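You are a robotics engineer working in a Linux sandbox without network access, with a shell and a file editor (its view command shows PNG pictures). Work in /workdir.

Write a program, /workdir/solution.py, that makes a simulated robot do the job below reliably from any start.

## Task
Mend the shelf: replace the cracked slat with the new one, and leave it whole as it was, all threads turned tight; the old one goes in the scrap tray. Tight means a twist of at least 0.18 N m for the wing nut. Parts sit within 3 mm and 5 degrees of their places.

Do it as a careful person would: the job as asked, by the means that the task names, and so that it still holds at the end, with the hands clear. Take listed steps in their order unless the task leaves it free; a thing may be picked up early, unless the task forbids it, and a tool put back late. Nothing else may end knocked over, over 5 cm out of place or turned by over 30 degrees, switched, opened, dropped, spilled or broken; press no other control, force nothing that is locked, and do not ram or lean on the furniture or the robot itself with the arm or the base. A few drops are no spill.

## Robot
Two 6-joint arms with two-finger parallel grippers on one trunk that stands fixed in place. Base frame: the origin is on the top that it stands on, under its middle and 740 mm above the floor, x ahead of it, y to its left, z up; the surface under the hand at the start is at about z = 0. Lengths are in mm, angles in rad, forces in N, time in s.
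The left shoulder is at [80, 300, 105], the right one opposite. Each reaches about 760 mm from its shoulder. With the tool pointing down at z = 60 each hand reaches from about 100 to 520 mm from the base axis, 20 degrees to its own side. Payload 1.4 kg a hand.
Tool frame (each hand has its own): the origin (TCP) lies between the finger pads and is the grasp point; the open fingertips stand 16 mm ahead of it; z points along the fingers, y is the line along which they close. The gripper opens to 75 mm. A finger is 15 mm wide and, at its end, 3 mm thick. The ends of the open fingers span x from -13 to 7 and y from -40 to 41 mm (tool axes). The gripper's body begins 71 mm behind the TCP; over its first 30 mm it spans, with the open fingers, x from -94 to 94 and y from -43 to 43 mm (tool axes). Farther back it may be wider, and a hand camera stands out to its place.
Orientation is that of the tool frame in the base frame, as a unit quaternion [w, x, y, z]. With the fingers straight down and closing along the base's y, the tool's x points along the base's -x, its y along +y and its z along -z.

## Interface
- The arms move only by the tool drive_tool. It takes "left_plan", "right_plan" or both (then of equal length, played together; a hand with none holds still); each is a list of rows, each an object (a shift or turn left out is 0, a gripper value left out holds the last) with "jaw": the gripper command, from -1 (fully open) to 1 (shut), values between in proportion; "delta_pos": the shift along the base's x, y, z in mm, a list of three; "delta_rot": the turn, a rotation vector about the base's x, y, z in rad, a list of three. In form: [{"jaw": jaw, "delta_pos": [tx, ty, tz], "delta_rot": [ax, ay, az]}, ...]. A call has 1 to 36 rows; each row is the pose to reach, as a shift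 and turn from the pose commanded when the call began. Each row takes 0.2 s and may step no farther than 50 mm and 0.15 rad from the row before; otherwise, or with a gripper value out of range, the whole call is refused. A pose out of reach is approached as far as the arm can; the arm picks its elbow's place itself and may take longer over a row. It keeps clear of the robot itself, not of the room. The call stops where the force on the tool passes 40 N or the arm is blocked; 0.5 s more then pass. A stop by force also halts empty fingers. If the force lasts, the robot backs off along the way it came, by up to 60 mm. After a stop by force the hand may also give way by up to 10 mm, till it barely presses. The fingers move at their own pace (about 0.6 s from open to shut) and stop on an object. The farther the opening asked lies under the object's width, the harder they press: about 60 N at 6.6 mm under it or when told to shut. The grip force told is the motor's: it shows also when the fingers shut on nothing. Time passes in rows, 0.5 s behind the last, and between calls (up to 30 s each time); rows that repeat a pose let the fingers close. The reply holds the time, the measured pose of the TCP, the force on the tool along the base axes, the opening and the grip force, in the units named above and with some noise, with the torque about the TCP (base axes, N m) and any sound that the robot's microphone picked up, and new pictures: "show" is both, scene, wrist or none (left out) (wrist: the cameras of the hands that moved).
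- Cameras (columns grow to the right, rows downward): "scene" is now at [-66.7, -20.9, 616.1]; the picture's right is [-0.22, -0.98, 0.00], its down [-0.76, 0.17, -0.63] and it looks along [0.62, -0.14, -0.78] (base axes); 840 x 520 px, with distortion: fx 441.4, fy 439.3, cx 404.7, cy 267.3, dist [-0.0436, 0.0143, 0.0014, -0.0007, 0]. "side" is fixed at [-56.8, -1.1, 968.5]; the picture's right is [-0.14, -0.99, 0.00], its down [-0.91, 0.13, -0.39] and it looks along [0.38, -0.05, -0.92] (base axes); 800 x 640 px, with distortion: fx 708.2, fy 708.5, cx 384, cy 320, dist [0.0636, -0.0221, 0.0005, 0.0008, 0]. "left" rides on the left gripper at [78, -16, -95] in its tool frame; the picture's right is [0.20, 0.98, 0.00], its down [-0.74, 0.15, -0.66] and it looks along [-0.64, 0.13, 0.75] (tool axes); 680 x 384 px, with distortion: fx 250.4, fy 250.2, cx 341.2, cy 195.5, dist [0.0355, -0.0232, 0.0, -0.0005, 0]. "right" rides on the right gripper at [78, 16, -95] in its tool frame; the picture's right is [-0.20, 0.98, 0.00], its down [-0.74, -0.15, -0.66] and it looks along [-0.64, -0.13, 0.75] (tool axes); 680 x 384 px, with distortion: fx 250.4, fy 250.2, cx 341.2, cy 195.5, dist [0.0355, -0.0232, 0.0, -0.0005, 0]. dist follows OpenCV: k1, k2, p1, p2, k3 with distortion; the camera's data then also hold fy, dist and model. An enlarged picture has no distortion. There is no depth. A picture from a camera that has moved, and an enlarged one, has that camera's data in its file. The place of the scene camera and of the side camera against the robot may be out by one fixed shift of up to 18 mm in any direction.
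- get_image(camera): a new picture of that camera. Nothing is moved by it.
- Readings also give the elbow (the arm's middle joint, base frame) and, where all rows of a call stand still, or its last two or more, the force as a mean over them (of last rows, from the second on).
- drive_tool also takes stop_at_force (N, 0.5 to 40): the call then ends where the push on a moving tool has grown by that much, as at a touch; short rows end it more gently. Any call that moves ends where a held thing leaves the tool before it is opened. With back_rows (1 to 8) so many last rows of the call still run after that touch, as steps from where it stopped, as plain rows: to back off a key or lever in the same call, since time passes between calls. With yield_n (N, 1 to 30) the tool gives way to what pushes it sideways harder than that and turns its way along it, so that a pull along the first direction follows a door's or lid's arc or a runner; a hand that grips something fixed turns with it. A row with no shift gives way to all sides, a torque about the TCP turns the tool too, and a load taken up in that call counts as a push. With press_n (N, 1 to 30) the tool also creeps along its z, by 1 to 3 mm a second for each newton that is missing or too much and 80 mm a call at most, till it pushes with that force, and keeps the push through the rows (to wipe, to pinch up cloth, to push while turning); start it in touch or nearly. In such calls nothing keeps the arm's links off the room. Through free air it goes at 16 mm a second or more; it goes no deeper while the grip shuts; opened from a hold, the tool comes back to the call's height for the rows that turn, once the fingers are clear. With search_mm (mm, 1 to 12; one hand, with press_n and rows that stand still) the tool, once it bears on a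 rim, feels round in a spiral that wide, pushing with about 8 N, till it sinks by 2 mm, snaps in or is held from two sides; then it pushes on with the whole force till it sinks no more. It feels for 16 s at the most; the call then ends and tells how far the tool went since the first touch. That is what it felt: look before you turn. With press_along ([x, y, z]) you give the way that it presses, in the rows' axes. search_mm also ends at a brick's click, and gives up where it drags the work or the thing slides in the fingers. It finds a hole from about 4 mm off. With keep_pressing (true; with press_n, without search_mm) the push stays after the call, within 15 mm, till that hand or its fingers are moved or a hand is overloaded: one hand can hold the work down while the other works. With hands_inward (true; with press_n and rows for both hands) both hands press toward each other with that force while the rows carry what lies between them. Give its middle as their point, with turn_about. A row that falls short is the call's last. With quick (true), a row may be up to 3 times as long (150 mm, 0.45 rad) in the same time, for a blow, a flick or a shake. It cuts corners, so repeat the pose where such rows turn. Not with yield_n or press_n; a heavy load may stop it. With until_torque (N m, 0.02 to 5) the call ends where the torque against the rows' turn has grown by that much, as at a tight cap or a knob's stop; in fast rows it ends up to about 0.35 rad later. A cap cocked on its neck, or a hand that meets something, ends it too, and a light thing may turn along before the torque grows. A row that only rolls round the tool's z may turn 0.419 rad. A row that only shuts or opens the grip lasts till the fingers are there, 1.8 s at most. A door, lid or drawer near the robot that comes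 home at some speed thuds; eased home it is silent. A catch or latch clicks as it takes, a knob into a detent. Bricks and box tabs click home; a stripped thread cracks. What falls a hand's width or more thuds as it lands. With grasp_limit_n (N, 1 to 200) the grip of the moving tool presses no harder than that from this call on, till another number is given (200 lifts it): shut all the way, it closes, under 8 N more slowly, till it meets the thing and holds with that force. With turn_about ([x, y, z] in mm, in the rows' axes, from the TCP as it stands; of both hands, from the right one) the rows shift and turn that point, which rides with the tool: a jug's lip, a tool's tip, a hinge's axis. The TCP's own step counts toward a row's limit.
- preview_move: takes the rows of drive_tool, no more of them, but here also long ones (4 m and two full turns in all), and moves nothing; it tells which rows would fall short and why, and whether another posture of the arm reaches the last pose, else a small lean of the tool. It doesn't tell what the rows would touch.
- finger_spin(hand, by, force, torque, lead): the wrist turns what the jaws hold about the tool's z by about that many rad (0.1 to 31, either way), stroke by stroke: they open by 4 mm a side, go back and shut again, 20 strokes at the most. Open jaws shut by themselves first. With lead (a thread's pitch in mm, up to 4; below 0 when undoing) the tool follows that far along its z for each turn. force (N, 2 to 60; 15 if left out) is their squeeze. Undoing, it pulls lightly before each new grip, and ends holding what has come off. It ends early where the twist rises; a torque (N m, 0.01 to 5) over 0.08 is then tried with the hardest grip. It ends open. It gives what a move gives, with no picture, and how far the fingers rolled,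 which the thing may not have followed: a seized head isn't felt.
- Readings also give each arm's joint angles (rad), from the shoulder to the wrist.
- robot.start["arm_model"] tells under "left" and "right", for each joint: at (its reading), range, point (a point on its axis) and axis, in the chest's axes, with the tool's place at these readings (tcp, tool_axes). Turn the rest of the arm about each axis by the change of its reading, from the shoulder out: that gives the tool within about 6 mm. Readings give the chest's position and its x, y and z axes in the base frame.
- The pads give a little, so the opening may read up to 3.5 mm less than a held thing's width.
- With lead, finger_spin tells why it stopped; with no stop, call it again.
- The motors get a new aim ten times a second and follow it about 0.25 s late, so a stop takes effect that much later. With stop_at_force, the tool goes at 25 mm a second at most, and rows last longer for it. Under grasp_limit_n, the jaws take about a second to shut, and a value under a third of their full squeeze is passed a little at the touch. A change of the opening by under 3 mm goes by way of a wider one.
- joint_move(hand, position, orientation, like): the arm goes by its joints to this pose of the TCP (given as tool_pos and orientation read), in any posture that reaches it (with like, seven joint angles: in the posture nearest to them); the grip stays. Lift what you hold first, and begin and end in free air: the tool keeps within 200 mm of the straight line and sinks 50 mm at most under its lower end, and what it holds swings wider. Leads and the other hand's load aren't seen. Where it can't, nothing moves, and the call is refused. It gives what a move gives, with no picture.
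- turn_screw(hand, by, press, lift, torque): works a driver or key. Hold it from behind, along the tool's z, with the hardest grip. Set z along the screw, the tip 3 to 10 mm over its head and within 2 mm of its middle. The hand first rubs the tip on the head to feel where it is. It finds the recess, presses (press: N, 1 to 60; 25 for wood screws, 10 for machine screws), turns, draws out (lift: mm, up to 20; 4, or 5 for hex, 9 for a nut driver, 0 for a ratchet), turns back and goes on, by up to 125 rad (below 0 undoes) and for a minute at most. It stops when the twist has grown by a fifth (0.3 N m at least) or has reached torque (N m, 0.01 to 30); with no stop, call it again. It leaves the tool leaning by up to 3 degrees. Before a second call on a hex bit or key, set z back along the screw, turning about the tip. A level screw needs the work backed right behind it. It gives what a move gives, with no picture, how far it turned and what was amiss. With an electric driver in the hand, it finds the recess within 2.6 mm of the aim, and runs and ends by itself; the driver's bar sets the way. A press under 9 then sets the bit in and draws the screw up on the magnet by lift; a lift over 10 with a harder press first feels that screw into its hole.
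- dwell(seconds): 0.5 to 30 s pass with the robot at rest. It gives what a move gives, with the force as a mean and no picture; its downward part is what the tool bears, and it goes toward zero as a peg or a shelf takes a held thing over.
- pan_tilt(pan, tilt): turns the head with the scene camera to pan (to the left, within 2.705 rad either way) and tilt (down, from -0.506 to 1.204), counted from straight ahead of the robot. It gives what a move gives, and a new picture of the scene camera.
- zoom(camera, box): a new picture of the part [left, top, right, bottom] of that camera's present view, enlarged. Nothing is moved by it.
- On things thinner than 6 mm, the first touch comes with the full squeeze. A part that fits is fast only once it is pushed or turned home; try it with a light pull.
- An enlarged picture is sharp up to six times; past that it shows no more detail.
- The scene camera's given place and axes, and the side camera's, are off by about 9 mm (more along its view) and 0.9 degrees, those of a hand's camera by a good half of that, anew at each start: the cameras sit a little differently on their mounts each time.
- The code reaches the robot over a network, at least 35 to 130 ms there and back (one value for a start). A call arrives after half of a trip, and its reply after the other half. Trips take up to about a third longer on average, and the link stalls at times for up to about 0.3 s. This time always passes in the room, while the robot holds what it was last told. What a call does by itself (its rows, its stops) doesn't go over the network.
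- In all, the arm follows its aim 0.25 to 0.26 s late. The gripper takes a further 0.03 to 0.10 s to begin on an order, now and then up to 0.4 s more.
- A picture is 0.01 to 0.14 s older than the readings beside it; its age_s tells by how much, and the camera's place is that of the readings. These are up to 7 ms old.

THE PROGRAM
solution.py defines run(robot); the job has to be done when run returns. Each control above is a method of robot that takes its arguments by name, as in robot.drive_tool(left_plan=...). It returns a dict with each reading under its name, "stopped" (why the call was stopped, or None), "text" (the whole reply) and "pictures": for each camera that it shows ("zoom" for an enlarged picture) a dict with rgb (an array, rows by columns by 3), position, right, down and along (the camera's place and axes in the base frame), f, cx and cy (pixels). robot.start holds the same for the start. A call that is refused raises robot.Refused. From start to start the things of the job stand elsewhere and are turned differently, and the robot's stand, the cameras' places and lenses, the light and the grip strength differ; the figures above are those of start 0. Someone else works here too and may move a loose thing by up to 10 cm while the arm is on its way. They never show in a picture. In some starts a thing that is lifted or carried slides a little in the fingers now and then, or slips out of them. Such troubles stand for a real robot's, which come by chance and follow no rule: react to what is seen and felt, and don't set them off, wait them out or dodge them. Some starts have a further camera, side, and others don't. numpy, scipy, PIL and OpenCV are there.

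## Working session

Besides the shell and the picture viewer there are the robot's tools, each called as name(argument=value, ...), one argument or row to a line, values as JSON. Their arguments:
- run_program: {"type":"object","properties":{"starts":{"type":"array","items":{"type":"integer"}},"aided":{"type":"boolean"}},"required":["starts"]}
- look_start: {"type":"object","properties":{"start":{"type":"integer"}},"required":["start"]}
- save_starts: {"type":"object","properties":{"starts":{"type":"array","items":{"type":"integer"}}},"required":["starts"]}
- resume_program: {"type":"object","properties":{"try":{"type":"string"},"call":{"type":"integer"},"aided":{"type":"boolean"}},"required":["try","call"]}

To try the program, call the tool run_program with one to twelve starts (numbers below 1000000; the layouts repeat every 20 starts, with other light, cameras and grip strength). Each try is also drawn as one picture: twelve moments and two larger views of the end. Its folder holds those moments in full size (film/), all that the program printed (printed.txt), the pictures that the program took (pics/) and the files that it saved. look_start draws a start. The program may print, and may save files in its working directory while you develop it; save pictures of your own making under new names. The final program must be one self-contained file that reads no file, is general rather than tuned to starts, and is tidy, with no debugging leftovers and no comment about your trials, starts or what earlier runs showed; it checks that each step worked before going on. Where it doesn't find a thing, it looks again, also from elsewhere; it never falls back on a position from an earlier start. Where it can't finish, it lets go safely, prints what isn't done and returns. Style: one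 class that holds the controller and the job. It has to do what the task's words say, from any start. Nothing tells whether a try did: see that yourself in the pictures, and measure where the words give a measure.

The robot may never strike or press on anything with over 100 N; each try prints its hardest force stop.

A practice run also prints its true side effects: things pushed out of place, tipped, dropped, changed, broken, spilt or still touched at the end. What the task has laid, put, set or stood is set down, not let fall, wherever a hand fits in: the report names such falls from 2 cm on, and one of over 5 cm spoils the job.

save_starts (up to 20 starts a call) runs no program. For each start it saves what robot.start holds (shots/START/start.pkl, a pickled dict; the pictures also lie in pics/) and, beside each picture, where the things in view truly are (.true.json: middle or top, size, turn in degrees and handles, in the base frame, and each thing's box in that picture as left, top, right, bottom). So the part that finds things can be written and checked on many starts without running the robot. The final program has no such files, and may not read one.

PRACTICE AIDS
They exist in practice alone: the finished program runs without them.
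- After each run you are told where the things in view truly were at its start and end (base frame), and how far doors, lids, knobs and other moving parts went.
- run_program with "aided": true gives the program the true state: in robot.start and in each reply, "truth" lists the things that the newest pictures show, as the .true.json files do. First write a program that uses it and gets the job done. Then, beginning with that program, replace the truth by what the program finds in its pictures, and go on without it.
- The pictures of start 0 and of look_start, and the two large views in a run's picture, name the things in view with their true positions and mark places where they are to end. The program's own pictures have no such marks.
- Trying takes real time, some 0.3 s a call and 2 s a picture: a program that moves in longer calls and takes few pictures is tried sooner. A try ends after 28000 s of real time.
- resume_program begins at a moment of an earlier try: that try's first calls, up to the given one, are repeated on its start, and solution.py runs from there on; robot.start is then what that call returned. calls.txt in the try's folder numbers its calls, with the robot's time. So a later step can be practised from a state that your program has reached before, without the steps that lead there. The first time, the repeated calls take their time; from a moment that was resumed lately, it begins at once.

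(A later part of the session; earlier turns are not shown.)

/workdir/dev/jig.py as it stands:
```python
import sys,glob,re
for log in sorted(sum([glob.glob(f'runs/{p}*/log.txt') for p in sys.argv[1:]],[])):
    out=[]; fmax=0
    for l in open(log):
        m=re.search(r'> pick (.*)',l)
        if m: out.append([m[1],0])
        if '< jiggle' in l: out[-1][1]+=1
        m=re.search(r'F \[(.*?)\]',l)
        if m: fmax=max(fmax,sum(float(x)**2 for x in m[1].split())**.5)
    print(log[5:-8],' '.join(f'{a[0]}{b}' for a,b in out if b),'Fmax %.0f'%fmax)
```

run_program(
  starts=[54,58,41,43,48,49,51,52,56,59,62,65],
  aided=true,
)

```text
start 54: the program ran to its end; ended at 2264 s after 933 calls; force stops 0; side effects: none; picture: runs/014_start54/film.png
truly, at the start (base frame, mm): slat middle [378.0, 52.0, 26.0], turned -90.0 degrees; slat middle [378.0, -14.0, 26.0], turned -90.0 degrees; slat middle [464.0, -393.0, 6.0], turned 47.0 degrees; slat middle [378.0, -146.0, 26.0], turned -90.0 degrees; holding batten middle [284.0, -47.0, 39.0], turned -90.0 degrees; spacer collar middle [284.0, -47.0, 50.0], turned -90.0 degrees; holding batten middle [472.0, -47.0, 39.0], turned -90.0 degrees; spacer collar middle [472.0, -47.0, 50.0], turned -90.0 degrees; wing nut middle [284.0, -47.0, 64.0], turned -90.0 degrees; wing nut middle [472.0, -47.0, 64.0], turned -90.0 degrees; cracked slat middle [378.0, -80.0, 26.0], turned -90.0 degrees; scrap top [383.0, 333.0, 4.0], turned -90.0 degrees; scrap tray middle [383.0, 333.0, 18.0], turned -90.0 degrees; shelf frame middle [378.0, -47.0, 32.0], turned -90.0 degrees; leaflet middle [622.0, -18.0, 133.0], turned -92.0 degrees
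truly, at the end (base frame, mm): slat middle [377.0, 53.0, 26.0], turned -90.0 degrees; slat middle [377.0, -13.0, 26.0], turned -90.0 degrees; slat middle [377.0, -79.0, 26.0], turned 90.0 degrees; slat middle [377.0, -145.0, 26.0], turned -90.0 degrees; holding batten middle [283.0, -46.0, 39.0], turned -90.0 degrees; spacer collar middle [283.0, -47.0, 50.0], turned -90.0 degrees; holding batten middle [471.0, -46.0, 39.0], turned -90.0 degrees; spacer collar middle [472.0, -46.0, 50.0], turned -163.0 degrees; wing nut middle [283.0, -46.0, 64.0], turned -69.0 degrees; wing nut middle [471.0, -46.0, 64.0], turned -17.0 degrees; cracked slat middle [382.0, 333.0, 10.0], turned -90.0 degrees; scrap top [383.0, 333.0, 4.0], turned -90.0 degrees; scrap tray middle [383.0, 333.0, 18.0], turned -90.0 degrees; shelf frame middle [377.0, -46.0, 32.0], turned -90.0 degrees; leaflet middle [622.0, -18.0, 133.0], turned -92.0 degrees
The shelf is mended.

start 58: the program ran to its end; ended at 2149 s after 914 calls; force stops 0; side effects: none; picture: runs/014_start58/film.png
truly, at the start (base frame, mm): slat middle [378.0, 102.0, 26.0], turned -90.0 degrees; slat middle [378.0, 36.0, 26.0], turned -90.0 degrees; slat middle [259.0, -246.0, 6.0], turned 58.0 degrees; slat middle [378.0, -96.0, 26.0], turned -90.0 degrees; holding batten middle [284.0, 3.0, 39.0], turned -90.0 degrees; spacer collar middle [284.0, 3.0, 50.0], turned -90.0 degrees; holding batten middle [472.0, 3.0, 39.0], turned -90.0 degrees; spacer collar middle [472.0, 3.0, 50.0], turned -90.0 degrees; wing nut middle [284.0, 3.0, 64.0], turned -90.0 degrees; wing nut middle [472.0, 3.0, 64.0], turned -90.0 degrees; cracked slat middle [378.0, -30.0, 26.0], turned -90.0 degrees; scrap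 top [383.0, 383.0, 4.0], turned -90.0 degrees; scrap tray middle [383.0, 383.0, 18.0], turned -90.0 degrees; leaflet middle [626.0, -84.0, 133.0], turned -88.0 degrees; shelf frame middle [378.0, 3.0, 32.0], turned -90.0 degrees
truly, at the end (base frame, mm): slat middle [378.0, 103.0, 26.0], turned -90.0 degrees; slat middle [378.0, 37.0, 26.0], turned -90.0 degrees; slat middle [377.0, -29.0, 26.0], turned 90.0 degrees; slat middle [377.0, -95.0, 26.0], turned -90.0 degrees; holding batten middle [284.0, 4.0, 39.0], turned -90.0 degrees; spacer collar middle [284.0, 4.0, 50.0], turned -90.0 degrees; holding batten middle [471.0, 4.0, 39.0], turned -90.0 degrees; spacer collar middle [472.0, 4.0, 50.0], turned -108.0 degrees; wing nut middle [283.0, 4.0, 64.0], turned -127.0 degrees; wing nut middle [471.0, 4.0, 64.0], turned -97.0 degrees; cracked slat middle [379.0, 384.0, 10.0], turned -90.0 degrees; scrap top [383.0, 383.0, 4.0], turned -90.0 degrees; scrap tray middle [383.0, 383.0, 18.0], turned -90.0 degrees; shelf frame middle [377.0, 4.0, 32.0], turned -90.0 degrees; leaflet middle [626.0, -84.0, 133.0], turned -88.0 degrees
The shelf is mended.

start 41: the program ran to its end; ended at 2688 s after 1009 calls; force stops 0; side effects: none; picture: runs/014_start41/film.png
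truly, at the start (base frame, mm): slat middle [328.0, 102.0, 26.0], turned -90.0 degrees; slat middle [328.0, 36.0, 26.0], turned -90.0 degrees; slat middle [349.0, -345.0, 6.0], turned 162.0 degrees; slat middle [328.0, -96.0, 26.0], turned -90.0 degrees; holding batten middle [234.0, 3.0, 39.0], turned -90.0 degrees; spacer collar middle [234.0, 3.0, 50.0], turned -90.0 degrees; holding batten middle [422.0, 3.0, 39.0], turned -90.0 degrees; spacer collar middle [422.0, 3.0, 50.0], turned -90.0 degrees; wing nut middle [234.0, 3.0, 64.0], turned -90.0 degrees; wing nut middle [422.0, 3.0, 64.0], turned -90.0 degrees; cracked slat middle [328.0, -30.0, 26.0], turned -90.0 degrees; scrap top [333.0, 383.0, 4.0], turned -90.0 degrees; scrap tray middle [333.0, 383.0, 18.0], turned -90.0 degrees; shelf frame middle [328.0, 3.0, 32.0], turned -90.0 degrees; leaflet middle [584.0, -6.0, 133.0], turned -90.0 degrees
truly, at the end (base frame, mm): slat middle [329.0, 102.0, 26.0], turned -90.0 degrees; slat middle [328.0, 36.0, 26.0], turned -90.0 degrees; slat middle [328.0, -30.0, 26.0], turned 90.0 degrees; slat middle [328.0, -96.0, 26.0], turned -90.0 degrees; holding batten middle [234.0, 3.0, 39.0], turned -90.0 degrees; spacer collar middle [234.0, 3.0, 50.0], turned -89.0 degrees; holding batten middle [422.0, 3.0, 39.0], turned -90.0 degrees; spacer collar middle [422.0, 3.0, 50.0], turned -89.0 degrees; wing nut middle [234.0, 3.0, 64.0], turned -52.0 degrees; wing nut middle [422.0, 3.0, 64.0], turned -134.0 degrees; cracked slat middle [334.0, 381.0, 10.0], turned -90.0 degrees; scrap top [333.0, 383.0, 4.0], turned -90.0 degrees; scrap tray middle [333.0, 383.0, 18.0], turned -90.0 degrees; shelf frame middle [328.0, 3.0, 32.0], turned -90.0 degrees
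Looking again: the collar is not where it was.
Looking again: the cracked slat is not where it was.
Looking again: the cracked slat is not where it was.
Looking again: the cracked slat slipped out of the fingers.
Looking again: the cracked slat is not where it was.
Looking again: the cracked slat is not where it was.
Looking again: the fingers missed the wing nut.
The shelf is mended.

start 43: the program ran to its end; ended at 2088 s after 826 calls; force stops 0; side effects: none; picture: runs/014_start43/film.png
truly, at the start (base frame, mm): slat middle [378.0, 52.0, 26.0], turned -90.0 degrees; slat middle [378.0, -14.0, 26.0], turned -90.0 degrees; slat middle [384.0, -401.0, 6.0], turned 37.0 degrees; slat middle [378.0, -146.0, 26.0], turned -90.0 degrees; holding batten middle [284.0, -47.0, 39.0], turned -90.0 degrees; spacer collar middle [284.0, -47.0, 50.0], turned -90.0 degrees; holding batten middle [472.0, -47.0, 39.0], turned -90.0 degrees; spacer collar middle [472.0, -47.0, 50.0], turned -90.0 degrees; wing nut middle [284.0, -47.0, 64.0], turned -90.0 degrees; wing nut middle [472.0, -47.0, 64.0], turned -90.0 degrees; cracked slat middle [378.0, -80.0, 26.0], turned -90.0 degrees; scrap top [383.0, 333.0, 4.0], turned -90.0 degrees; scrap tray middle [383.0, 333.0, 18.0], turned -90.0 degrees; shelf frame middle [378.0, -47.0, 32.0], turned -90.0 degrees; leaflet middle [624.0, -71.0, 133.0], turned -87.0 degrees
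truly, at the end (base frame, mm): slat middle [379.0, 52.0, 26.0], turned -90.0 degrees; slat middle [378.0, -14.0, 26.0], turned -90.0 degrees; slat middle [378.0, -79.0, 26.0], turned 90.0 degrees; slat middle [377.0, -146.0, 26.0], turned -90.0 degrees; holding batten middle [284.0, -46.0, 39.0], turned -90.0 degrees; spacer collar middle [284.0, -46.0, 50.0], turned -91.0 degrees; holding batten middle [472.0, -47.0, 39.0], turned -90.0 degrees; spacer collar middle [472.0, -46.0, 50.0], turned -91.0 degrees; wing nut middle [284.0, -46.0, 64.0], turned -130.0 degrees; wing nut middle [472.0, -47.0, 64.0], turned -30.0 degrees; cracked slat middle [378.0, 332.0, 10.0], turned -90.0 degrees; scrap top [383.0, 333.0, 4.0], turned -90.0 degrees; scrap tray middle [383.0, 333.0, 18.0], turned -90.0 degrees; shelf frame middle [378.0, -47.0, 32.0], turned -90.0 degrees
The shelf is mended.

start 48: the program ran to its end; ended at 2288 s after 935 calls; force stops 0; side effects: none; picture: runs/014_start48/film.png
truly, at the start (base frame, mm): slat middle [378.0, 152.0, 26.0], turned -90.0 degrees; slat middle [378.0, 86.0, 26.0], turned -90.0 degrees; slat middle [183.0, -189.0, 6.0], turned -82.0 degrees; slat middle [378.0, -46.0, 26.0], turned -90.0 degrees; holding batten middle [284.0, 53.0, 39.0], turned -90.0 degrees; spacer collar middle [284.0, 53.0, 50.0], turned -90.0 degrees; holding batten middle [472.0, 53.0, 39.0], turned -90.0 degrees; spacer collar middle [472.0, 53.0, 50.0], turned -90.0 degrees; wing nut middle [284.0, 53.0, 64.0], turned -90.0 degrees; wing nut middle [472.0, 53.0, 64.0], turned -90.0 degrees; cracked slat middle [378.0, 20.0, 26.0], turned -90.0 degrees; scrap top [383.0, 433.0, 4.0], turned -90.0 degrees; scrap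 tray middle [383.0, 433.0, 18.0], turned -90.0 degrees; shelf frame middle [378.0, 53.0, 32.0], turned -90.0 degrees; leaflet middle [635.0, -50.0, 133.0], turned -88.0 degrees
truly, at the end (base frame, mm): slat middle [379.0, 152.0, 26.0], turned -90.0 degrees; slat middle [379.0, 86.0, 26.0], turned -90.0 degrees; slat middle [379.0, 20.0, 26.0], turned -90.0 degrees; slat middle [378.0, -46.0, 26.0], turned -90.0 degrees; holding batten middle [285.0, 53.0, 39.0], turned -90.0 degrees; spacer collar middle [285.0, 53.0, 50.0], turned -89.0 degrees; holding batten middle [473.0, 53.0, 39.0], turned -91.0 degrees; spacer collar middle [473.0, 54.0, 50.0], turned -90.0 degrees; wing nut middle [285.0, 54.0, 64.0], turned 92.0 degrees; wing nut middle [473.0, 53.0, 64.0], turned -84.0 degrees; cracked slat middle [375.0, 437.0, 10.0], turned -90.0 degrees; scrap top [383.0, 433.0, 4.0], turned -90.0 degrees; scrap tray middle [383.0, 433.0, 18.0], turned -90.0 degrees; leaflet middle [635.0, -50.0, 133.0], turned -88.0 degrees; shelf frame middle [379.0, 53.0, 32.0], turned -90.0 degrees
Looking again: the slat has turned in the fingers.
Looking again: the fingers missed the wing nut.
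The shelf is mended.

start 49: the program ran to its end; ended at 2291 s after 924 calls; force stops 0; side effects: none; picture: runs/014_start49/film.png
truly, at the start (base frame, mm): slat middle [378.0, 52.0, 26.0], turned -90.0 degrees; slat middle [378.0, -14.0, 26.0], turned -90.0 degrees; slat middle [302.0, -313.0, 6.0], turned 45.0 degrees; slat middle [378.0, -146.0, 26.0], turned -90.0 degrees; holding batten middle [284.0, -47.0, 39.0], turned -90.0 degrees; spacer collar middle [284.0, -47.0, 50.0], turned -90.0 degrees; holding batten middle [472.0, -47.0, 39.0], turned -90.0 degrees; spacer collar middle [472.0, -47.0, 50.0], turned -90.0 degrees; wing nut middle [284.0, -47.0, 64.0], turned -90.0 degrees; wing nut middle [472.0, -47.0, 64.0], turned -90.0 degrees; cracked slat middle [378.0, -80.0, 26.0], turned -90.0 degrees; scrap top [383.0, 333.0, 4.0], turned -90.0 degrees; scrap tray middle [383.0, 333.0, 18.0], turned -90.0 degrees; shelf frame middle [378.0, -47.0, 32.0], turned -90.0 degrees; leaflet middle [633.0, -14.0, 133.0], turned -89.0 degrees
truly, at the end (base frame, mm): slat middle [379.0, 52.0, 26.0], turned -90.0 degrees; slat middle [378.0, -13.0, 26.0], turned -90.0 degrees; slat middle [377.0, -79.0, 26.0], turned 90.0 degrees; slat middle [377.0, -145.0, 26.0], turned -90.0 degrees; holding batten middle [284.0, -46.0, 39.0], turned -90.0 degrees; spacer collar middle [284.0, -47.0, 50.0], turned -89.0 degrees; holding batten middle [472.0, -46.0, 39.0], turned -91.0 degrees; spacer collar middle [471.0, -47.0, 50.0], turned -103.0 degrees; wing nut middle [284.0, -46.0, 64.0], turned -131.0 degrees; wing nut middle [472.0, -47.0, 64.0], turned -20.0 degrees; cracked slat middle [375.0, 334.0, 10.0], turned -90.0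 degrees; scrap top [383.0, 333.0, 4.0], turned -90.0 degrees; scrap tray middle [383.0, 333.0, 18.0], turned -90.0 degrees; shelf frame middle [378.0, -47.0, 32.0], turned -90.0 degrees
Looking again: the collar is not where it was.
The shelf is mended.

start 51: the program ran to its end; ended at 2303 s after 958 calls; force stops 0; side effects: none; picture: runs/014_start51/film.png
truly, at the start (base frame, mm): slat middle [378.0, 102.0, 26.0], turned -90.0 degrees; slat middle [378.0, 36.0, 26.0], turned -90.0 degrees; slat middle [389.0, -287.0, 6.0], turned -111.0 degrees; slat middle [378.0, -96.0, 26.0], turned -90.0 degrees; holding batten middle [284.0, 3.0, 39.0], turned -90.0 degrees; spacer collar middle [284.0, 3.0, 50.0], turned -90.0 degrees; holding batten middle [472.0, 3.0, 39.0], turned -90.0 degrees; spacer collar middle [472.0, 3.0, 50.0], turned -90.0 degrees; wing nut middle [284.0, 3.0, 64.0], turned -90.0 degrees; wing nut middle [472.0, 3.0, 64.0], turned -90.0 degrees; cracked slat middle [378.0, -30.0, 26.0], turned -90.0 degrees; scrap top [383.0, 383.0, 4.0], turned -90.0 degrees; scrap tray middle [383.0, 383.0, 18.0], turned -90.0 degrees; shelf frame middle [378.0, 3.0, 32.0], turned -90.0 degrees; leaflet middle [628.0, -30.0, 133.0], turned -85.0 degrees
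truly, at the end (base frame, mm): slat middle [378.0, 102.0, 26.0], turned -90.0 degrees; slat middle [377.0, 36.0, 26.0], turned -90.0 degrees; slat middle [378.0, -30.0, 26.0], turned -90.0 degrees; slat middle [377.0, -95.0, 26.0], turned -90.0 degrees; holding batten middle [284.0, 3.0, 39.0], turned -90.0 degrees; spacer collar middle [284.0, 3.0, 50.0], turned -96.0 degrees; holding batten middle [471.0, 4.0, 39.0], turned -90.0 degrees; spacer collar middle [471.0, 4.0, 50.0], turned -93.0 degrees; wing nut middle [283.0, 3.0, 64.0], turned 170.0 degrees; wing nut middle [471.0, 3.0, 64.0], turned -45.0 degrees; cracked slat middle [385.0, 388.0, 10.0], turned -90.0 degrees; scrap top [383.0, 383.0, 4.0], turned -90.0 degrees; scrap tray middle [383.0, 383.0, 18.0], turned -90.0 degrees; shelf frame middle [377.0, 3.0, 32.0], turned -90.0 degrees
The shelf is mended.

start 52: the program ran to its end; ended at 2165 s after 854 calls; force stops 1, the hardest at 40 N; side effects: none; picture: runs/014_start52/film.png
truly, at the start (base frame, mm): slat middle [378.0, 52.0, 26.0], turned -90.0 degrees; slat middle [378.0, -14.0, 26.0], turned -90.0 degrees; slat middle [229.0, -392.0, 6.0], turned -172.0 degrees; slat middle [378.0, -146.0, 26.0], turned -90.0 degrees; holding batten middle [284.0, -47.0, 39.0], turned -90.0 degrees; spacer collar middle [284.0, -47.0, 50.0], turned -90.0 degrees; holding batten middle [472.0, -47.0, 39.0], turned -90.0 degrees; spacer collar middle [472.0, -47.0, 50.0], turned -90.0 degrees; wing nut middle [284.0, -47.0, 64.0], turned -90.0 degrees; wing nut middle [472.0, -47.0, 64.0], turned -90.0 degrees; cracked slat middle [378.0, -80.0, 26.0], turned -90.0 degrees; scrap top [383.0, 333.0, 4.0], turned -90.0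 degrees; scrap tray middle [383.0, 333.0, 18.0], turned -90.0 degrees; shelf frame middle [378.0, -47.0, 32.0], turned -90.0 degrees; leaflet middle [634.0, -15.0, 133.0], turned -94.0 degrees
truly, at the end (base frame, mm): slat middle [377.0, 53.0, 26.0], turned -90.0 degrees; slat middle [378.0, -13.0, 26.0], turned -90.0 degrees; slat middle [377.0, -79.0, 26.0], turned -90.0 degrees; slat middle [378.0, -145.0, 26.0], turned -90.0 degrees; holding batten middle [284.0, -46.0, 39.0], turned -90.0 degrees; spacer collar middle [283.0, -46.0, 50.0], turned -90.0 degrees; holding batten middle [472.0, -46.0, 39.0], turned -90.0 degrees; spacer collar middle [472.0, -46.0, 50.0], turned -89.0 degrees; wing nut middle [283.0, -46.0, 64.0], turned -128.0 degrees; wing nut middle [471.0, -46.0, 64.0], turned -160.0 degrees; cracked slat middle [379.0, 333.0, 10.0], turned -90.0 degrees; scrap top [383.0, 333.0, 4.0], turned -90.0 degrees; scrap tray middle [383.0, 333.0, 18.0], turned -90.0 degrees; shelf frame middle [377.0, -46.0, 32.0], turned -90.0 degrees
The shelf is mended.

start 56: the program ran to its end; ended at 2230 s after 882 calls; force stops 0; side effects: none; picture: runs/014_start56/film.png
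truly, at the start (base frame, mm): slat middle [378.0, 52.0, 26.0], turned -90.0 degrees; slat middle [378.0, -14.0, 26.0], turned -90.0 degrees; slat middle [424.0, -301.0, 6.0], turned 94.0 degrees; slat middle [378.0, -146.0, 26.0], turned -90.0 degrees; holding batten middle [284.0, -47.0, 39.0], turned -90.0 degrees; spacer collar middle [284.0, -47.0, 50.0], turned -90.0 degrees; holding batten middle [472.0, -47.0, 39.0], turned -90.0 degrees; spacer collar middle [472.0, -47.0, 50.0], turned -90.0 degrees; wing nut middle [284.0, -47.0, 64.0], turned -90.0 degrees; wing nut middle [472.0, -47.0, 64.0], turned -90.0 degrees; cracked slat middle [378.0, -80.0, 26.0], turned -90.0 degrees; scrap top [383.0, 333.0, 4.0], turned -90.0 degrees; scrap tray middle [383.0, 333.0, 18.0], turned -90.0 degrees; shelf frame middle [378.0, -47.0, 32.0], turned -90.0 degrees; leaflet middle [631.0, 32.0, 133.0], turned -86.0 degrees
truly, at the end (base frame, mm): slat middle [378.0, 53.0, 26.0], turned -90.0 degrees; slat middle [378.0, -13.0, 26.0], turned -90.0 degrees; slat middle [378.0, -79.0, 26.0], turned 90.0 degrees; slat middle [377.0, -145.0, 26.0], turned -90.0 degrees; holding batten middle [284.0, -46.0, 39.0], turned -90.0 degrees; spacer collar middle [284.0, -47.0, 50.0], turned -91.0 degrees; holding batten middle [472.0, -46.0, 39.0], turned -90.0 degrees; spacer collar middle [472.0, -46.0, 50.0], turned -138.0 degrees; wing nut middle [283.0, -46.0, 64.0], turned -5.0 degrees; wing nut middle [471.0, -47.0, 64.0], turned -10.0 degrees; cracked slat middle [384.0, 335.0, 10.0], turned -90.0 degrees; scrap top [383.0, 338.0, 4.0], turned -90.0 degrees; scrap tray middle [383.0, 338.0, 18.0], turned -90.0 degrees; shelf frame middle [377.0, -46.0, 32.0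], turned -90.0 degrees; leaflet middle [631.0, 32.0, 133.0], turned -86.0 degrees
Looking again: the collar is not where it was.
The shelf is mended.

start 59: the program ran to its end; ended at 2028 s after 768 calls; force stops 0; side effects: none; picture: runs/014_start59/film.png
truly, at the start (base frame, mm): slat middle [378.0, 2.0, 26.0], turned -90.0 degrees; slat middle [378.0, -64.0, 26.0], turned -90.0 degrees; slat middle [465.0, -400.0, 6.0], turned 90.0 degrees; slat middle [378.0, -196.0, 26.0], turned -90.0 degrees; holding batten middle [284.0, -97.0, 39.0], turned -90.0 degrees; spacer collar middle [284.0, -97.0, 50.0], turned -90.0 degrees; holding batten middle [472.0, -97.0, 39.0], turned -90.0 degrees; spacer collar middle [472.0, -97.0, 50.0], turned -90.0 degrees; wing nut middle [284.0, -97.0, 64.0], turned -90.0 degrees; wing nut middle [472.0, -97.0, 64.0], turned -90.0 degrees; cracked slat middle [378.0, -130.0, 26.0], turned -90.0 degrees; scrap top [383.0, 283.0, 4.0], turned -90.0 degrees; scrap tray middle [383.0, 283.0, 18.0], turned -90.0 degrees; shelf frame middle [378.0, -97.0, 32.0], turned -90.0 degrees; leaflet middle [643.0, -77.0, 133.0], turned -92.0 degrees
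truly, at the end (base frame, mm): slat middle [378.0, 3.0, 26.0], turned -90.0 degrees; slat middle [378.0, -63.0, 26.0], turned -90.0 degrees; slat middle [378.0, -129.0, 26.0], turned 90.0 degrees; slat middle [378.0, -195.0, 26.0], turned -90.0 degrees; holding batten middle [284.0, -96.0, 39.0], turned -90.0 degrees; spacer collar middle [284.0, -96.0, 50.0], turned -89.0 degrees; holding batten middle [472.0, -95.0, 39.0], turned -90.0 degrees; spacer collar middle [471.0, -96.0, 50.0], turned -90.0 degrees; wing nut middle [283.0, -96.0, 64.0], turned 6.0 degrees; wing nut middle [471.0, -96.0, 64.0], turned -29.0 degrees; cracked slat middle [387.0, 288.0, 10.0], turned -90.0 degrees; scrap top [383.0, 283.0, 4.0], turned -90.0 degrees; scrap tray middle [383.0, 283.0, 18.0], turned -90.0 degrees; shelf frame middle [377.0, -96.0, 32.0], turned -90.0 degrees
The shelf is mended.

start 62: the program ran to its end; ended at 2014 s after 721 calls; force stops 0; side effects: none; picture: runs/014_start62/film.png
truly, at the start (base frame, mm): slat middle [378.0, -48.0, 26.0], turned -90.0 degrees; slat middle [378.0, -114.0, 26.0], turned -90.0 degrees; slat middle [196.0, -429.0, 6.0], turned 102.0 degrees; slat middle [378.0, -246.0, 26.0], turned -90.0 degrees; holding batten middle [284.0, -147.0, 39.0], turned -90.0 degrees; spacer collar middle [284.0, -147.0, 50.0], turned -90.0 degrees; holding batten middle [472.0, -147.0, 39.0], turned -90.0 degrees; spacer collar middle [472.0, -147.0, 50.0], turned -90.0 degrees; wing nut middle [284.0, -147.0, 64.0], turned -90.0 degrees; wing nut middle [472.0, -147.0, 64.0], turned -90.0 degrees; cracked slat middle [378.0, -180.0, 26.0], turned -90.0 degrees; scrap top [383.0, 233.0, 4.0], turned -90.0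 degrees; scrap tray middle [383.0, 233.0, 18.0], turned -90.0 degrees; shelf frame middle [378.0, -147.0, 32.0], turned -90.0 degrees; leaflet middle [629.0, -156.0, 133.0], turned -95.0 degrees
truly, at the end (base frame, mm): slat middle [378.0, -47.0, 26.0], turned -90.0 degrees; slat middle [378.0, -113.0, 26.0], turned -90.0 degrees; slat middle [378.0, -179.0, 26.0], turned 90.0 degrees; slat middle [377.0, -245.0, 26.0], turned -90.0 degrees; holding batten middle [284.0, -146.0, 39.0], turned -90.0 degrees; spacer collar middle [283.0, -147.0, 50.0], turned -89.0 degrees; holding batten middle [472.0, -146.0, 39.0], turned -90.0 degrees; spacer collar middle [472.0, -147.0, 50.0], turned -90.0 degrees; wing nut middle [284.0, -146.0, 64.0], turned 7.0 degrees; wing nut middle [472.0, -147.0, 64.0], turned 8.0 degrees; cracked slat middle [385.0, 239.0, 10.0], turned -90.0 degrees; scrap top [383.0, 233.0, 4.0], turned -90.0 degrees; scrap tray middle [383.0, 233.0, 18.0], turned -90.0 degrees; shelf frame middle [378.0, -146.0, 32.0], turned -90.0 degrees
The shelf is mended.

start 65: the program ran to its end; ended at 1946 s after 735 calls; force stops 0; side effects: none; picture: runs/014_start65/film.png
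truly, at the start (base frame, mm): slat middle [378.0, -48.0, 26.0], turned -90.0 degrees; slat middle [378.0, -114.0, 26.0], turned -90.0 degrees; slat middle [469.0, -493.0, 6.0], turned 158.0 degrees; slat middle [378.0, -246.0, 26.0], turned -90.0 degrees; holding batten middle [284.0, -147.0, 39.0], turned -90.0 degrees; spacer collar middle [284.0, -147.0, 50.0], turned -90.0 degrees; holding batten middle [472.0, -147.0, 39.0], turned -90.0 degrees; spacer collar middle [472.0, -147.0, 50.0], turned -90.0 degrees; wing nut middle [284.0, -147.0, 64.0], turned -90.0 degrees; wing nut middle [472.0, -147.0, 64.0], turned -90.0 degrees; cracked slat middle [378.0, -180.0, 26.0], turned -90.0 degrees; scrap top [383.0, 233.0, 4.0], turned -90.0 degrees; scrap tray middle [383.0, 233.0, 18.0], turned -90.0 degrees; shelf frame middle [378.0, -147.0, 32.0], turned -90.0 degrees; leaflet middle [628.0, -90.0, 133.0], turned -86.0 degrees
truly, at the end (base frame, mm): slat middle [378.0, -47.0, 26.0], turned -90.0 degrees; slat middle [378.0, -113.0, 26.0], turned -90.0 degrees; slat middle [378.0, -179.0, 26.0], turned 90.0 degrees; slat middle [377.0, -245.0, 26.0], turned -90.0 degrees; holding batten middle [284.0, -146.0, 39.0], turned -90.0 degrees; spacer collar middle [283.0, -146.0, 50.0], turned -94.0 degrees; holding batten middle [472.0, -146.0, 39.0], turned -90.0 degrees; spacer collar middle [472.0, -145.0, 50.0], turned -90.0 degrees; wing nut middle [283.0, -146.0, 64.0], turned -66.0 degrees; wing nut middle [471.0, -146.0, 64.0], turned 50.0 degrees; cracked slat middle [382.0, 237.0, 10.0], turned -90.0 degrees; scrap top [383.0, 233.0, 4.0], turned -90.0 degrees; scrap tray middle [383.0, 233.0, 18.0], turned -90.0 degrees
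The shelf is mended.
```

```bash
cd /workdir; python3 dev/jig.py 014; grep -B10 -A8 '!! drive_tool.*force' runs/014_start52/log.txt | cut -c1-200; grep -n "cracked slat\|SETBACK\|collar False" runs/014_start41/log.txt | cut -c1-215
```

```text
014_start41 w2 w1 Fmax 13
014_start43 b2 c1 c3 w1 w1 Fmax 14
014_start48 b1 w1 w1 Fmax 14
014_start49 b2 c1 w1 w1 Fmax 14
014_start51 s3 b1 c1 w1 w1 Fmax 15
014_start52 c2 w1 w1 Fmax 14
014_start54 c3 c1 w1 w1 Fmax 14
014_start56 c1 w1 w2 Fmax 14
014_start58 c1 w1 w1 Fmax 14
014_start59 w1 w1 Fmax 12
014_start62 b1 c2 w1 w1 Fmax 12
014_start65 s3 b1 c2 c2 w1 w1 Fmax 12
550 1374s    < hoist None [-17.8 -251.6 64.8 y-0.3 t0.5] true [ -17. -251.   64.] y0 t1 gap 15.0 F [-0.1 -0.1 -2.6] Tz 0.01
552 1382s      look v176 r x2.0 True 0.41/314 0.42/318 [ 0.2  1.2  1.6 -0.2 -0.  -0. ]
553 1382s      fit v177 wing nut True 0.90/108 [93.5 1.6 74.2 y27.7 t0.4] true [94.  1. 72.] y28 t1
553 1382s    < carry None [93.5 1.6 74.2 y27.7 t0.4] true [94.  1. 72.] y28 t1 gap 15.0 F [4.9 2.8 2.4] Tz 0.02
556 1392s    < reach None [ 0.2  0.1 -2.9 -0.2  0.5 -0.1]
557 1394s    < ease None [-0.1 -0.1  6.3  0.5 -0.7  0.1][94.1 0.1 62.7 y27.6 t0.8] true [94.  0. 61.] y28 t1 gap 14.9 F [-2.6 -0.9 -0.4] Tz -0.02
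558 1394s     look v178 r x2.0 True 0.37/271 0.37/272 [-0.2 -0.4  0.2  0.1 -0.   0.1]
559 1394s     fit v179 wing nut True 0.95/113 [93.8 -0.1 62.9 y27.8 t1.1] true [94.  0. 61.] y28 t1
560 1402s    < jiggle None [93.9 -0.1 62.9 y27.2 t1.0] true [95.  0. 61.] y27 t1 gap 14.9 F [ 0.  -0.3  1. ] Tz 0.01
562 1411s    < ease None [-0.3  0.8  4.9 -0.5  0.1 -0.1][93.5 0.6 62.3 y-97.9 t1.5] true [95.  0. 61.] y262 t0 gap 15.0 F [-5.3 -3.7 -3.4] Tz 0.01
563 1411s     !! drive_tool stopped in row 11 (right hand): the force on the tool passed its limit at 40 N (the readings are from after the stop); the commanded pose is now the measured one ['stops so
563 1414s     < ease stopped in row 11 (right hand): the force on the tool passed its limit at 40 N (the readings are from after the stop); the commanded pose is now the measured one [ 0.7  1.4 -8.3 -
564 1414s     !! drive_tool None ['stops so far: 1, the hardest at 40 N']
564 1416s     < ease None [ 0.1  0.4  0.2 -0.1 -0.3 -1.2][93.7 0.9 62.5 y-99.1 t1.6] true [95.  1. 61.] y261 t0 gap 14.8 F [-7.2 -5.2 -5. ] Tz 0.03
564 1416s    < lifts False [93.7 0.9 62.5 y-99.1 t1.6] true [95.  1. 61.] y261 t0 gap 14.8 F [-7.2 -5.2 -5. ] Tz 0.03
565 1416s   !! drive_tool None ['stops so far: 1, the hardest at 40 N']
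565 1418s   > tighten wing nut
566 1418s   !! drive_tool None ['stops so far: 1, the hardest at 40 N']
567 1424s     look v180 r x2.2 True 0.80/385 [-0.7 -0.6 -1.3  0.1  0.1 -0.1]
274:303 795s     fit v88 collar False 0.44/54 0.48/56 [-94.5 0.6 46.1 y0.0 t0.0] true [-93.  -1.  46.] y0 t0
275:303 795s   !! SETBACK in pick the collar is not where it was
383:402 1018s   > pick cracked slat
385:405 1034s     fit v125 cracked slat True 0.58/26 0.56/23 [0.1 -32.8 20.0 y0.0 t0.0] true [  1. -33.  20.] y0 t0
389:408 1041s     fit v126 cracked slat False 0.38/19 0.41/21 [0.1 -32.8 20.0 y0.0 t0.0] true [  1. -33.  20.] y0 t0
390:408 1041s   !! SETBACK in pick the cracked slat is not where it was
392:410 1046s   > search cracked slat
395:412 1053s     choose v127 cracked slat False 0.66/48 0.47/33 guess [-7.9 -40.8 0.0 y0.0 t0.0] [0.1 -32.8 20.0 y0.0 t0.0] true [  1. -33.  20.] y0 t0
396:412 1053s     choose v127 cracked slat True 0.60/57 0.54/37 0.53/38 guess [0.1 -32.8 20.0 y0.0 t0.0] [2.0 -22.8 29.9 y-1.8 t5.8] true [  1. -33.  20.] y0 t0
400:415 1066s   > pick cracked slat
402:417 1075s     fit v129 cracked slat False 0.04/1 0.37/21 [2.0 -22.8 29.9 y-1.8 t5.8] true [  1. -33.  20.] y0 t0
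403:417 1075s   !! SETBACK in pick the cracked slat is not where it was
405:419 1080s   > search cracked slat
410:423 1092s   > pick cracked slat
412:425 1100s     fit v132 cracked slat True 0.79/53 0.78/53 [0.4 -32.8 19.9 y0.3 t0.0] true [  1. -33.  20.] y0 t0
416:428 1108s     fit v133 cracked slat True 0.70/61 0.74/63 [0.5 -32.8 19.8 y0.2 t0.0] true [  1. -33.  20.] y0 t0
424:434 1119s      fit v135 cracked slat True 0.65/66 0.64/61 0.61/61 [-1.2 -29.8 73.1 y0.2 t1.8] true [ -1. -31.  55.] y1 t8
427:435 1121s    !! SETBACK in carry the cracked slat slipped out of the fingers
429:437 1125s   > search cracked slat
432:439 1132s     choose v136 cracked slat False 0.10/4 0.21/21 guess [-1.2 -41.8 0.0 y0.0 t0.0] [-0.3 -30.4 77.1 y0.0 t1.5] true [ -8. -28.  31.] y-1 t0
433:439 1132s     choose v136 cracked slat False 0.38/36 0.35/30 0.34/30 guess [-1.2 -29.8 20.0 y0.2 t0.0] [-0.3 -30.4 77.1 y0.0 t1.5] true [ -8. -28.  31.] y-1 t0
436:441 1140s     choose v137 cracked slat False 0.27/30 0.43/32 guess [-9.2 -37.8 0.0 y0.0 t0.0] [-0.3 -30.4 77.1 y0.0 t1.5] true [ -8. -28.  31.] y-1 t0
437:441 1140s     choose v137 cracked slat True 0.69/11 0.66/14 0.65/14 guess [-1.2 -29.8 20.0 y0.2 t0.0] [-72.8 -29.0 24.5 y-5.5 t11.9] true [ -8. -28.  31.] y-1 t0
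440:443 1149s     choose v138 cracked slat False 0.17/24 guess [-28.8 -41.0 0.0 y0.0 t0.0] [-0.3 -30.4 77.1 y0.0 t1.5] true [ -8. -28.  31.] y-1 t0
441:443 1149s     choose v138 cracked slat False 0.41/25 0.39/26 0.28/28 guess [-72.8 -29.0 26.8 y-5.5 t16.0] [-0.3 -30.4 77.1 y0.0 t1.5] true [ -8. -28.  31.] y-1 t0
444:445 1157s     choose v139 cracked slat False 0.23/24 guess [-32.8 -37.0 0.0 y0.0 t0.0] [-0.3 -30.4 77.1 y0.0 t1.5] true [ -8. -28.  31.] y-1 t0
445:445 1157s     choose v139 cracked slat False 0.39/23 0.35/24 0.34/24 guess [-72.8 -29.0 26.8 y-5.5 t16.0] [-0.3 -30.4 77.1 y0.0 t1.5] true [ -8. -28.  31.] y-1 t0
448:447 1165s     choose v140 cracked slat False 0.19/14 guess [-32.8 -29.0 0.0 y0.0 t0.0] [-0.3 -30.4 77.1 y0.0 t1.5] true [ -8. -28.  31.] y-1 t0
449:447 1165s     choose v140 cracked slat False 0.66/20 0.53/23 0.48/15 guess [-72.8 -29.0 26.8 y-5.5 t16.0] [-0.3 -30.4 77.1 y0.0 t1.5] true [ -8. -28.  31.] y-1 t0
453:451 1183s     choose v141 cracked slat False 0.02/1 guess [26.0 -656.0 0.0 y-24.0 t0.0] [-0.3 -30.4 77.1 y0.0 t1.5] true [ -8. -28.  31.] y-1 t0
454:451 1183s     choose v141 cracked slat False 0.00/0 0.04/2 guess [-118.0 -488.0 -0.0 y-54.0 t0.0] [-0.3 -30.4 77.1 y0.0 t1.5] true [ -8. -28.  31.] y-1 t0
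457:453 1192s     choose v142 cracked slat False 0.04/1 guess [-134.0 -676.0 0.0 y0.0 t0.0] [-0.3 -30.4 77.1 y0.0 t1.5] true [ -8. -28.  31.] y-1 t0
458:453 1192s     choose v142 cracked slat False 0.00/0 0.00/0 guess [-118.0 -488.0 -0.0 y-54.0 t0.0] [-0.3 -30.4 77.1 y0.0 t1.5] true [ -8. -28.  31.] y-1 t0
461:455 1198s     choose v143 cracked slat False 0.00/0 guess [-222.0 -684.0 0.0 y0.0 t0.0] [-0.3 -30.4 77.1 y0.0 t1.5] true [ -8. -28.  31.] y-1 t0
462:455 1198s     choose v143 cracked slat False 0.05/1 0.00/0 guess [-118.0 -488.0 -0.0 y-54.0 t0.0] [-0.3 -30.4 77.1 y0.0 t1.5] true [ -8. -28.  31.] y-1 t0
467:460 1218s     choose v144 cracked slat False 0.08/16 guess [-30.0 -48.0 0.0 y0.0 t0.0] [-0.3 -30.4 77.1 y0.0 t1.5] true [ -8. -28.  31.] y-1 t0
468:460 1218s     choose v144 cracked slat False 0.35/40 0.27/23 guess [-10.0 164.0 24.3 y0.0 t34.4] [-0.3 -30.4 77.1 y0.0 t1.5] true [ -8. -28.  31.] y-1 t0
471:462 1225s     choose v145 cracked slat False 0.23/31 guess [-30.0 -48.0 0.0 y0.0 t0.0] [-0.3 -30.4 77.1 y0.0 t1.5] true [ -8. -28.  31.] y-1 t0
472:462 1225s     choose v145 cracked slat False 0.42/27 0.61/55 guess [-10.0 164.0 24.3 y0.0 t34.4] [-0.3 -30.4 77.1 y0.0 t1.5] true [ -8. -28.  31.] y-1 t0
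475:464 1232s     choose v146 cracked slat False 0.56/51 0.43/18 guess [-10.0 164.0 24.3 y0.0 t34.4] [-0.3 -30.4 77.1 y0.0 t1.5] true [ -8. -28.  31.] y-1 t0
479:467 1242s     choose v147 cracked slat False 0.17/25 guess [-30.0 -40.0 0.0 y0.0 t0.0] [-0.3 -30.4 77.1 y0.0 t1.5] true [ -8. -28.  31.] y-1 t0
480:467 1242s     choose v147 cracked slat False 0.33/28 0.29/39 0.28/15 guess [30.0 0.0 32.0 y0.0 t0.0] [-0.3 -30.4 77.1 y0.0 t1.5] true [ -8. -28.  31.] y-1 t0
483:469 1250s     choose v148 cracked slat False 0.36/32 guess [-34.0 -40.0 0.0 y0.0 t0.0] [-0.3 -30.4 77.1 y0.0 t1.5] true [ -8. -28.  31.] y-1 t0
484:469 1250s     choose v148 cracked slat False 0.45/46 0.38/44 0.35/29 guess [30.0 0.0 32.0 y0.0 t0.0] [-0.3 -30.4 77.1 y0.0 t1.5] true [ -8. -28.  31.] y-1 t0
487:471 1258s     choose v149 cracked slat False 0.13/9 guess [-30.0 -28.0 0.0 y0.0 t0.0] [-0.3 -30.4 77.1 y0.0 t1.5] true [ -8. -28.  31.] y-1 t0
488:471 1258s     choose v149 cracked slat False 0.50/22 0.46/21 0.43/22 guess [30.0 0.0 32.0 y0.0 t0.0] [-0.3 -30.4 77.1 y0.0 t1.5] true [ -8. -28.  31.] y-1 t0
491:474 1274s     choose v150 cracked slat False 0.35/9 guess [34.0 -26.0 0.0 y-18.0 t0.0] [-0.3 -30.4 77.1 y0.0 t1.5] true [ -8. -28.  31.] y-1 t0
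492:474 1274s     choose v150 cracked slat False 0.38/21 0.44/38 guess [30.0 -170.0 22.3 y0.0 t34.4] [-0.3 -30.4 77.1 y0.0 t1.5] true [ -8. -28.  31.] y-1 t0
495:476 1283s     choose v151 cracked slat False 0.10/5 guess [50.0 -26.0 0.0 y84.0 t0.0] [-0.3 -30.4 77.1 y0.0 t1.5] true [ -8. -28.  31.] y-1 t0
496:476 1283s     choose v151 cracked slat False 0.55/33 0.27/13 guess [30.0 -170.0 22.3 y0.0 t34.4] [-0.3 -30.4 77.1 y0.0 t1.5] true [ -8. -28.  31.] y-1 t0
499:478 1289s     choose v152 cracked slat False 0.25/35 guess [-30.0 -2.0 0.0 y0.0 t0.0] [-0.3 -30.4 77.1 y0.0 t1.5] true [ -8. -28.  31.] y-1 t0
500:478 1289s     choose v152 cracked slat False 0.12/8 0.56/75 guess [30.0 -170.0 22.3 y0.0 t34.4] [-0.3 -30.4 77.1 y0.0 t1.5] true [ -8. -28.  31.] y-1 t0
503:480 1297s     choose v153 cracked slat False 0.46/41 guess [-32.0 -16.0 0.0 y0.0 t0.0] [-0.3 -30.4 77.1 y0.0 t1.5] true [ -8. -28.  31.] y-1 t0
504:480 1297s     choose v153 cracked slat False 0.17/15 0.47/37 guess [-160.0 0.0 22.7 y0.0 t10.6] [-0.3 -30.4 77.1 y0.0 t1.5] true [ -8. -28.  31.] y-1 t0
507:482 1303s     choose v154 cracked slat False 0.00/0 guess [-36.0 36.0 0.0 y48.0 t0.0] [-0.3 -30.4 77.1 y0.0 t1.5] true [ -8. -28.  31.] y-1 t0
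508:482 1303s     choose v154 cracked slat False 0.22/20 0.13/13 guess [-160.0 0.0 22.7 y0.0 t10.6] [-0.3 -30.4 77.1 y0.0 t1.5] true [ -8. -28.  31.] y-1 t0
511:484 1312s     choose v155 cracked slat False 0.26/14 guess [-36.0 -20.0 0.0 y0.0 t0.0] [-0.3 -30.4 77.1 y0.0 t1.5] true [ -8. -28.  31.] y-1 t0
512:484 1312s     choose v155 cracked slat False 0.17/17 0.22/12 guess [-160.0 0.0 22.7 y0.0 t10.6] [-0.3 -30.4 77.1 y0.0 t1.5] true [ -8. -28.  31.] y-1 t0
515:487 1327s     choose v156 cracked slat False 0.39/12 guess [30.0 -46.0 0.0 y0.0 t0.0] [-0.3 -30.4 77.1 y0.0 t1.5] true [ -8. -28.  31.] y-1 t0
516:487 1327s     choose v156 cracked slat False 0.06/3 0.48/37 guess [30.0 170.0 22.8 y0.0 t34.4] [-0.3 -30.4 77.1 y0.0 t1.5] true [ -8. -28.  31.] y-1 t0
519:489 1334s     choose v157 cracked slat False 0.38/19 guess [-30.0 -46.0 0.0 y0.0 t0.0] [-0.3 -30.4 77.1 y0.0 t1.5] true [ -8. -28.  31.] y-1 t0
520:489 1334s     choose v157 cracked slat False 0.20/21 0.21/36 guess [30.0 170.0 22.8 y0.0 t34.4] [-0.3 -30.4 77.1 y0.0 t1.5] true [ -8. -28.  31.] y-1 t0
523:491 1340s     choose v158 cracked slat False 0.72/29 0.14/8 guess [30.0 170.0 22.8 y0.0 t34.4] [-0.3 -30.4 77.1 y0.0 t1.5] true [ -8. -28.  31.] y-1 t0
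526:494 1354s     choose v159 cracked slat False 0.48/23 guess [-32.0 -34.0 0.0 y0.0 t0.0] [-0.3 -30.4 77.1 y0.0 t1.5] true [ -8. -28.  31.] y-1 t0
527:494 1354s     choose v159 cracked slat False 0.03/3 0.25/19 guess [-160.0 -170.0 17.9 y0.0 t30.9] [-0.3 -30.4 77.1 y0.0 t1.5] true [ -8. -28.  31.] y-1 t0
530:496 1363s     choose v160 cracked slat False 0.45/38 guess [-36.0 -6.0 0.0 y0.0 t0.0] [-0.3 -30.4 77.1 y0.0 t1.5] true [ -8. -28.  31.] y-1 t0
531:496 1363s     choose v160 cracked slat True 0.24/19 0.64/62 guess [-160.0 -170.0 17.9 y0.0 t30.9] [-15.7 -27.1 29.9 y-0.4 t0.9] true [ -8. -28.  31.] y-1 t0
534:498 1372s     choose v161 cracked slat False 0.09/5 0.57/39 guess [-15.7 -15.1 0.0 y0.0 t0.0] [-0.3 -30.4 77.1 y0.0 t1.5] true [ -8. -28.  31.] y-1 t0
535:498 1372s     choose v161 cracked slat True 0.75/82 0.72/82 0.70/86 guess [-15.7 -27.1 32.0 y-0.4 t0.0] [-8.8 -26.7 29.7 y-1.0 t0.9] true [ -8. -28.  31.] y-1 t0
539:501 1388s   > pick cracked slat
541:503 1397s     fit v163 cracked slat False 0.44/17 0.20/23 [-8.8 -26.7 29.7 y-1.0 t0.9] true [ -8. -28.  31.] y-1 t0
542:503 1397s   !! SETBACK in pick the cracked slat is not where it was
544:505 1402s   > search cracked slat
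547:507 1409s     choose v164 cracked slat False 0.14/6 0.13/19 guess [-8.8 -38.7 0.0 y-1.0 t0.0] [-8.8 -26.7 29.7 y-1.0 t0.9] true [ -8. -28.  31.] y-1 t0
548:507 1409s     choose v164 cracked slat False 0.56/45 0.34/26 0.29/18 guess [-8.8 -26.7 32.0 y-1.0 t0.0] [-8.8 -26.7 29.7 y-1.0 t0.9] true [ -8. -28.  31.] y-1 t0
551:509 1417s     choose v165 cracked slat False 0.24/31 0.32/27 guess [-8.8 -38.7 0.0 y-1.0 t0.0] [-8.8 -26.7 29.7 y-1.0 t0.9] true [ -8. -28.  31.] y-1 t0
552:509 1417s     choose v165 cracked slat True 0.67/66 0.67/66 0.66/66 guess [-8.8 -26.7 32.0 y-1.0 t0.0] [-8.0 -28.0 30.5 y-0.8 t0.5] true [ -8. -28.  31.] y-1 t0
556:511 1428s   > pick cracked slat
558:513 1437s     fit v167 cracked slat True 0.51/22 0.26/27 [-8.2 -28.4 30.5 y-0.4 t0.5] true [ -8. -28.  31.] y-1 t0
562:516 1444s     fit v168 cracked slat False 0.35/23 0.34/34 [-8.2 -28.4 30.5 y-0.4 t0.5] true [ -8. -28.  31.] y-1 t0
563:516 1444s   !! SETBACK in pick the cracked slat is not where it was
565:518 1449s   > search cracked slat
568:520 1454s     choose v169 cracked slat False 0.08/4 0.18/10 guess [-16.2 -28.4 0.0 y-0.4 t0.0] [-8.2 -28.4 30.5 y-0.4 t0.5] true [ -8. -28.  31.] y-1 t0
569:520 1454s     choose v169 cracked slat False 0.63/19 0.55/39 0.54/16 guess [-8.2 -28.4 32.0 y-0.4 t0.0] [-8.2 -28.4 30.5 y-0.4 t0.5] true [ -8. -28.  31.] y-1 t0
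572:523 1466s     choose v170 cracked slat False 0.13/5 0.31/27 guess [-16.2 -36.4 0.0 y-0.4 t0.0] [-8.2 -28.4 30.5 y-0.4 t0.5] true [ -8. -28.  31.] y-1 t0
573:523 1466s     choose v170 cracked slat False 0.56/45 0.55/44 0.36/45 guess [-8.2 -28.4 32.0 y-0.4 t0.0] [-8.2 -28.4 30.5 y-0.4 t0.5] true [ -8. -28.  31.] y-1 t0
576:525 1473s     choose v171 cracked slat False 0.29/33 0.49/32 guess [-16.2 -36.4 0.0 y-0.4 t0.0] [-8.2 -28.4 30.5 y-0.4 t0.5] true [ -8. -28.  31.] y-1 t0
577:525 1473s     choose v171 cracked slat True 0.66/63 0.63/64 0.60/38 guess [-8.2 -28.4 32.0 y-0.4 t0.0] [-8.3 -27.6 31.2 y-0.9 t0.5] true [ -8. -28.  31.] y-1 t0
581:527 1484s   > pick cracked slat
583:529 1493s     fit v173 cracked slat True 0.59/32 0.65/34 [-8.3 -27.7 31.1 y-0.9 t0.5] true [ -8. -28.  31.] y-1 t0
587:532 1500s     fit v174 cracked slat True 0.62/53 0.68/58 [-7.8 -27.6 31.1 y-1.0 t0.5] true [ -8. -28.  31.] y-1 t0
595:538 1510s      fit v176 cracked slat True 0.67/67 0.65/70 0.64/63 [-8.9 -26.0 74.5 y-0.7 t1.6] true [ -9. -27.  72.] y-1 t2
598:540 1518s      fit v177 cracked slat True 0.89/92 [5.9 380.4 78.6 y-0.2 t0.3] true [  5. 379.  78.] y0 t1
603:543 1522s      fit v179 cracked slat True 0.88/89 [5.3 380.6 80.1 y0.3 t0.4] true [  5. 378.  80.] y1 t0
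615:556 1550s     fit v180 cracked slat True 0.92/104 [6.7 379.8 2.7 y0.0 t0.6] true [  6. 378.   4.] y0 t0
913:847 2283s    !! SETBACK in grasp the fingers missed the wing nut
```

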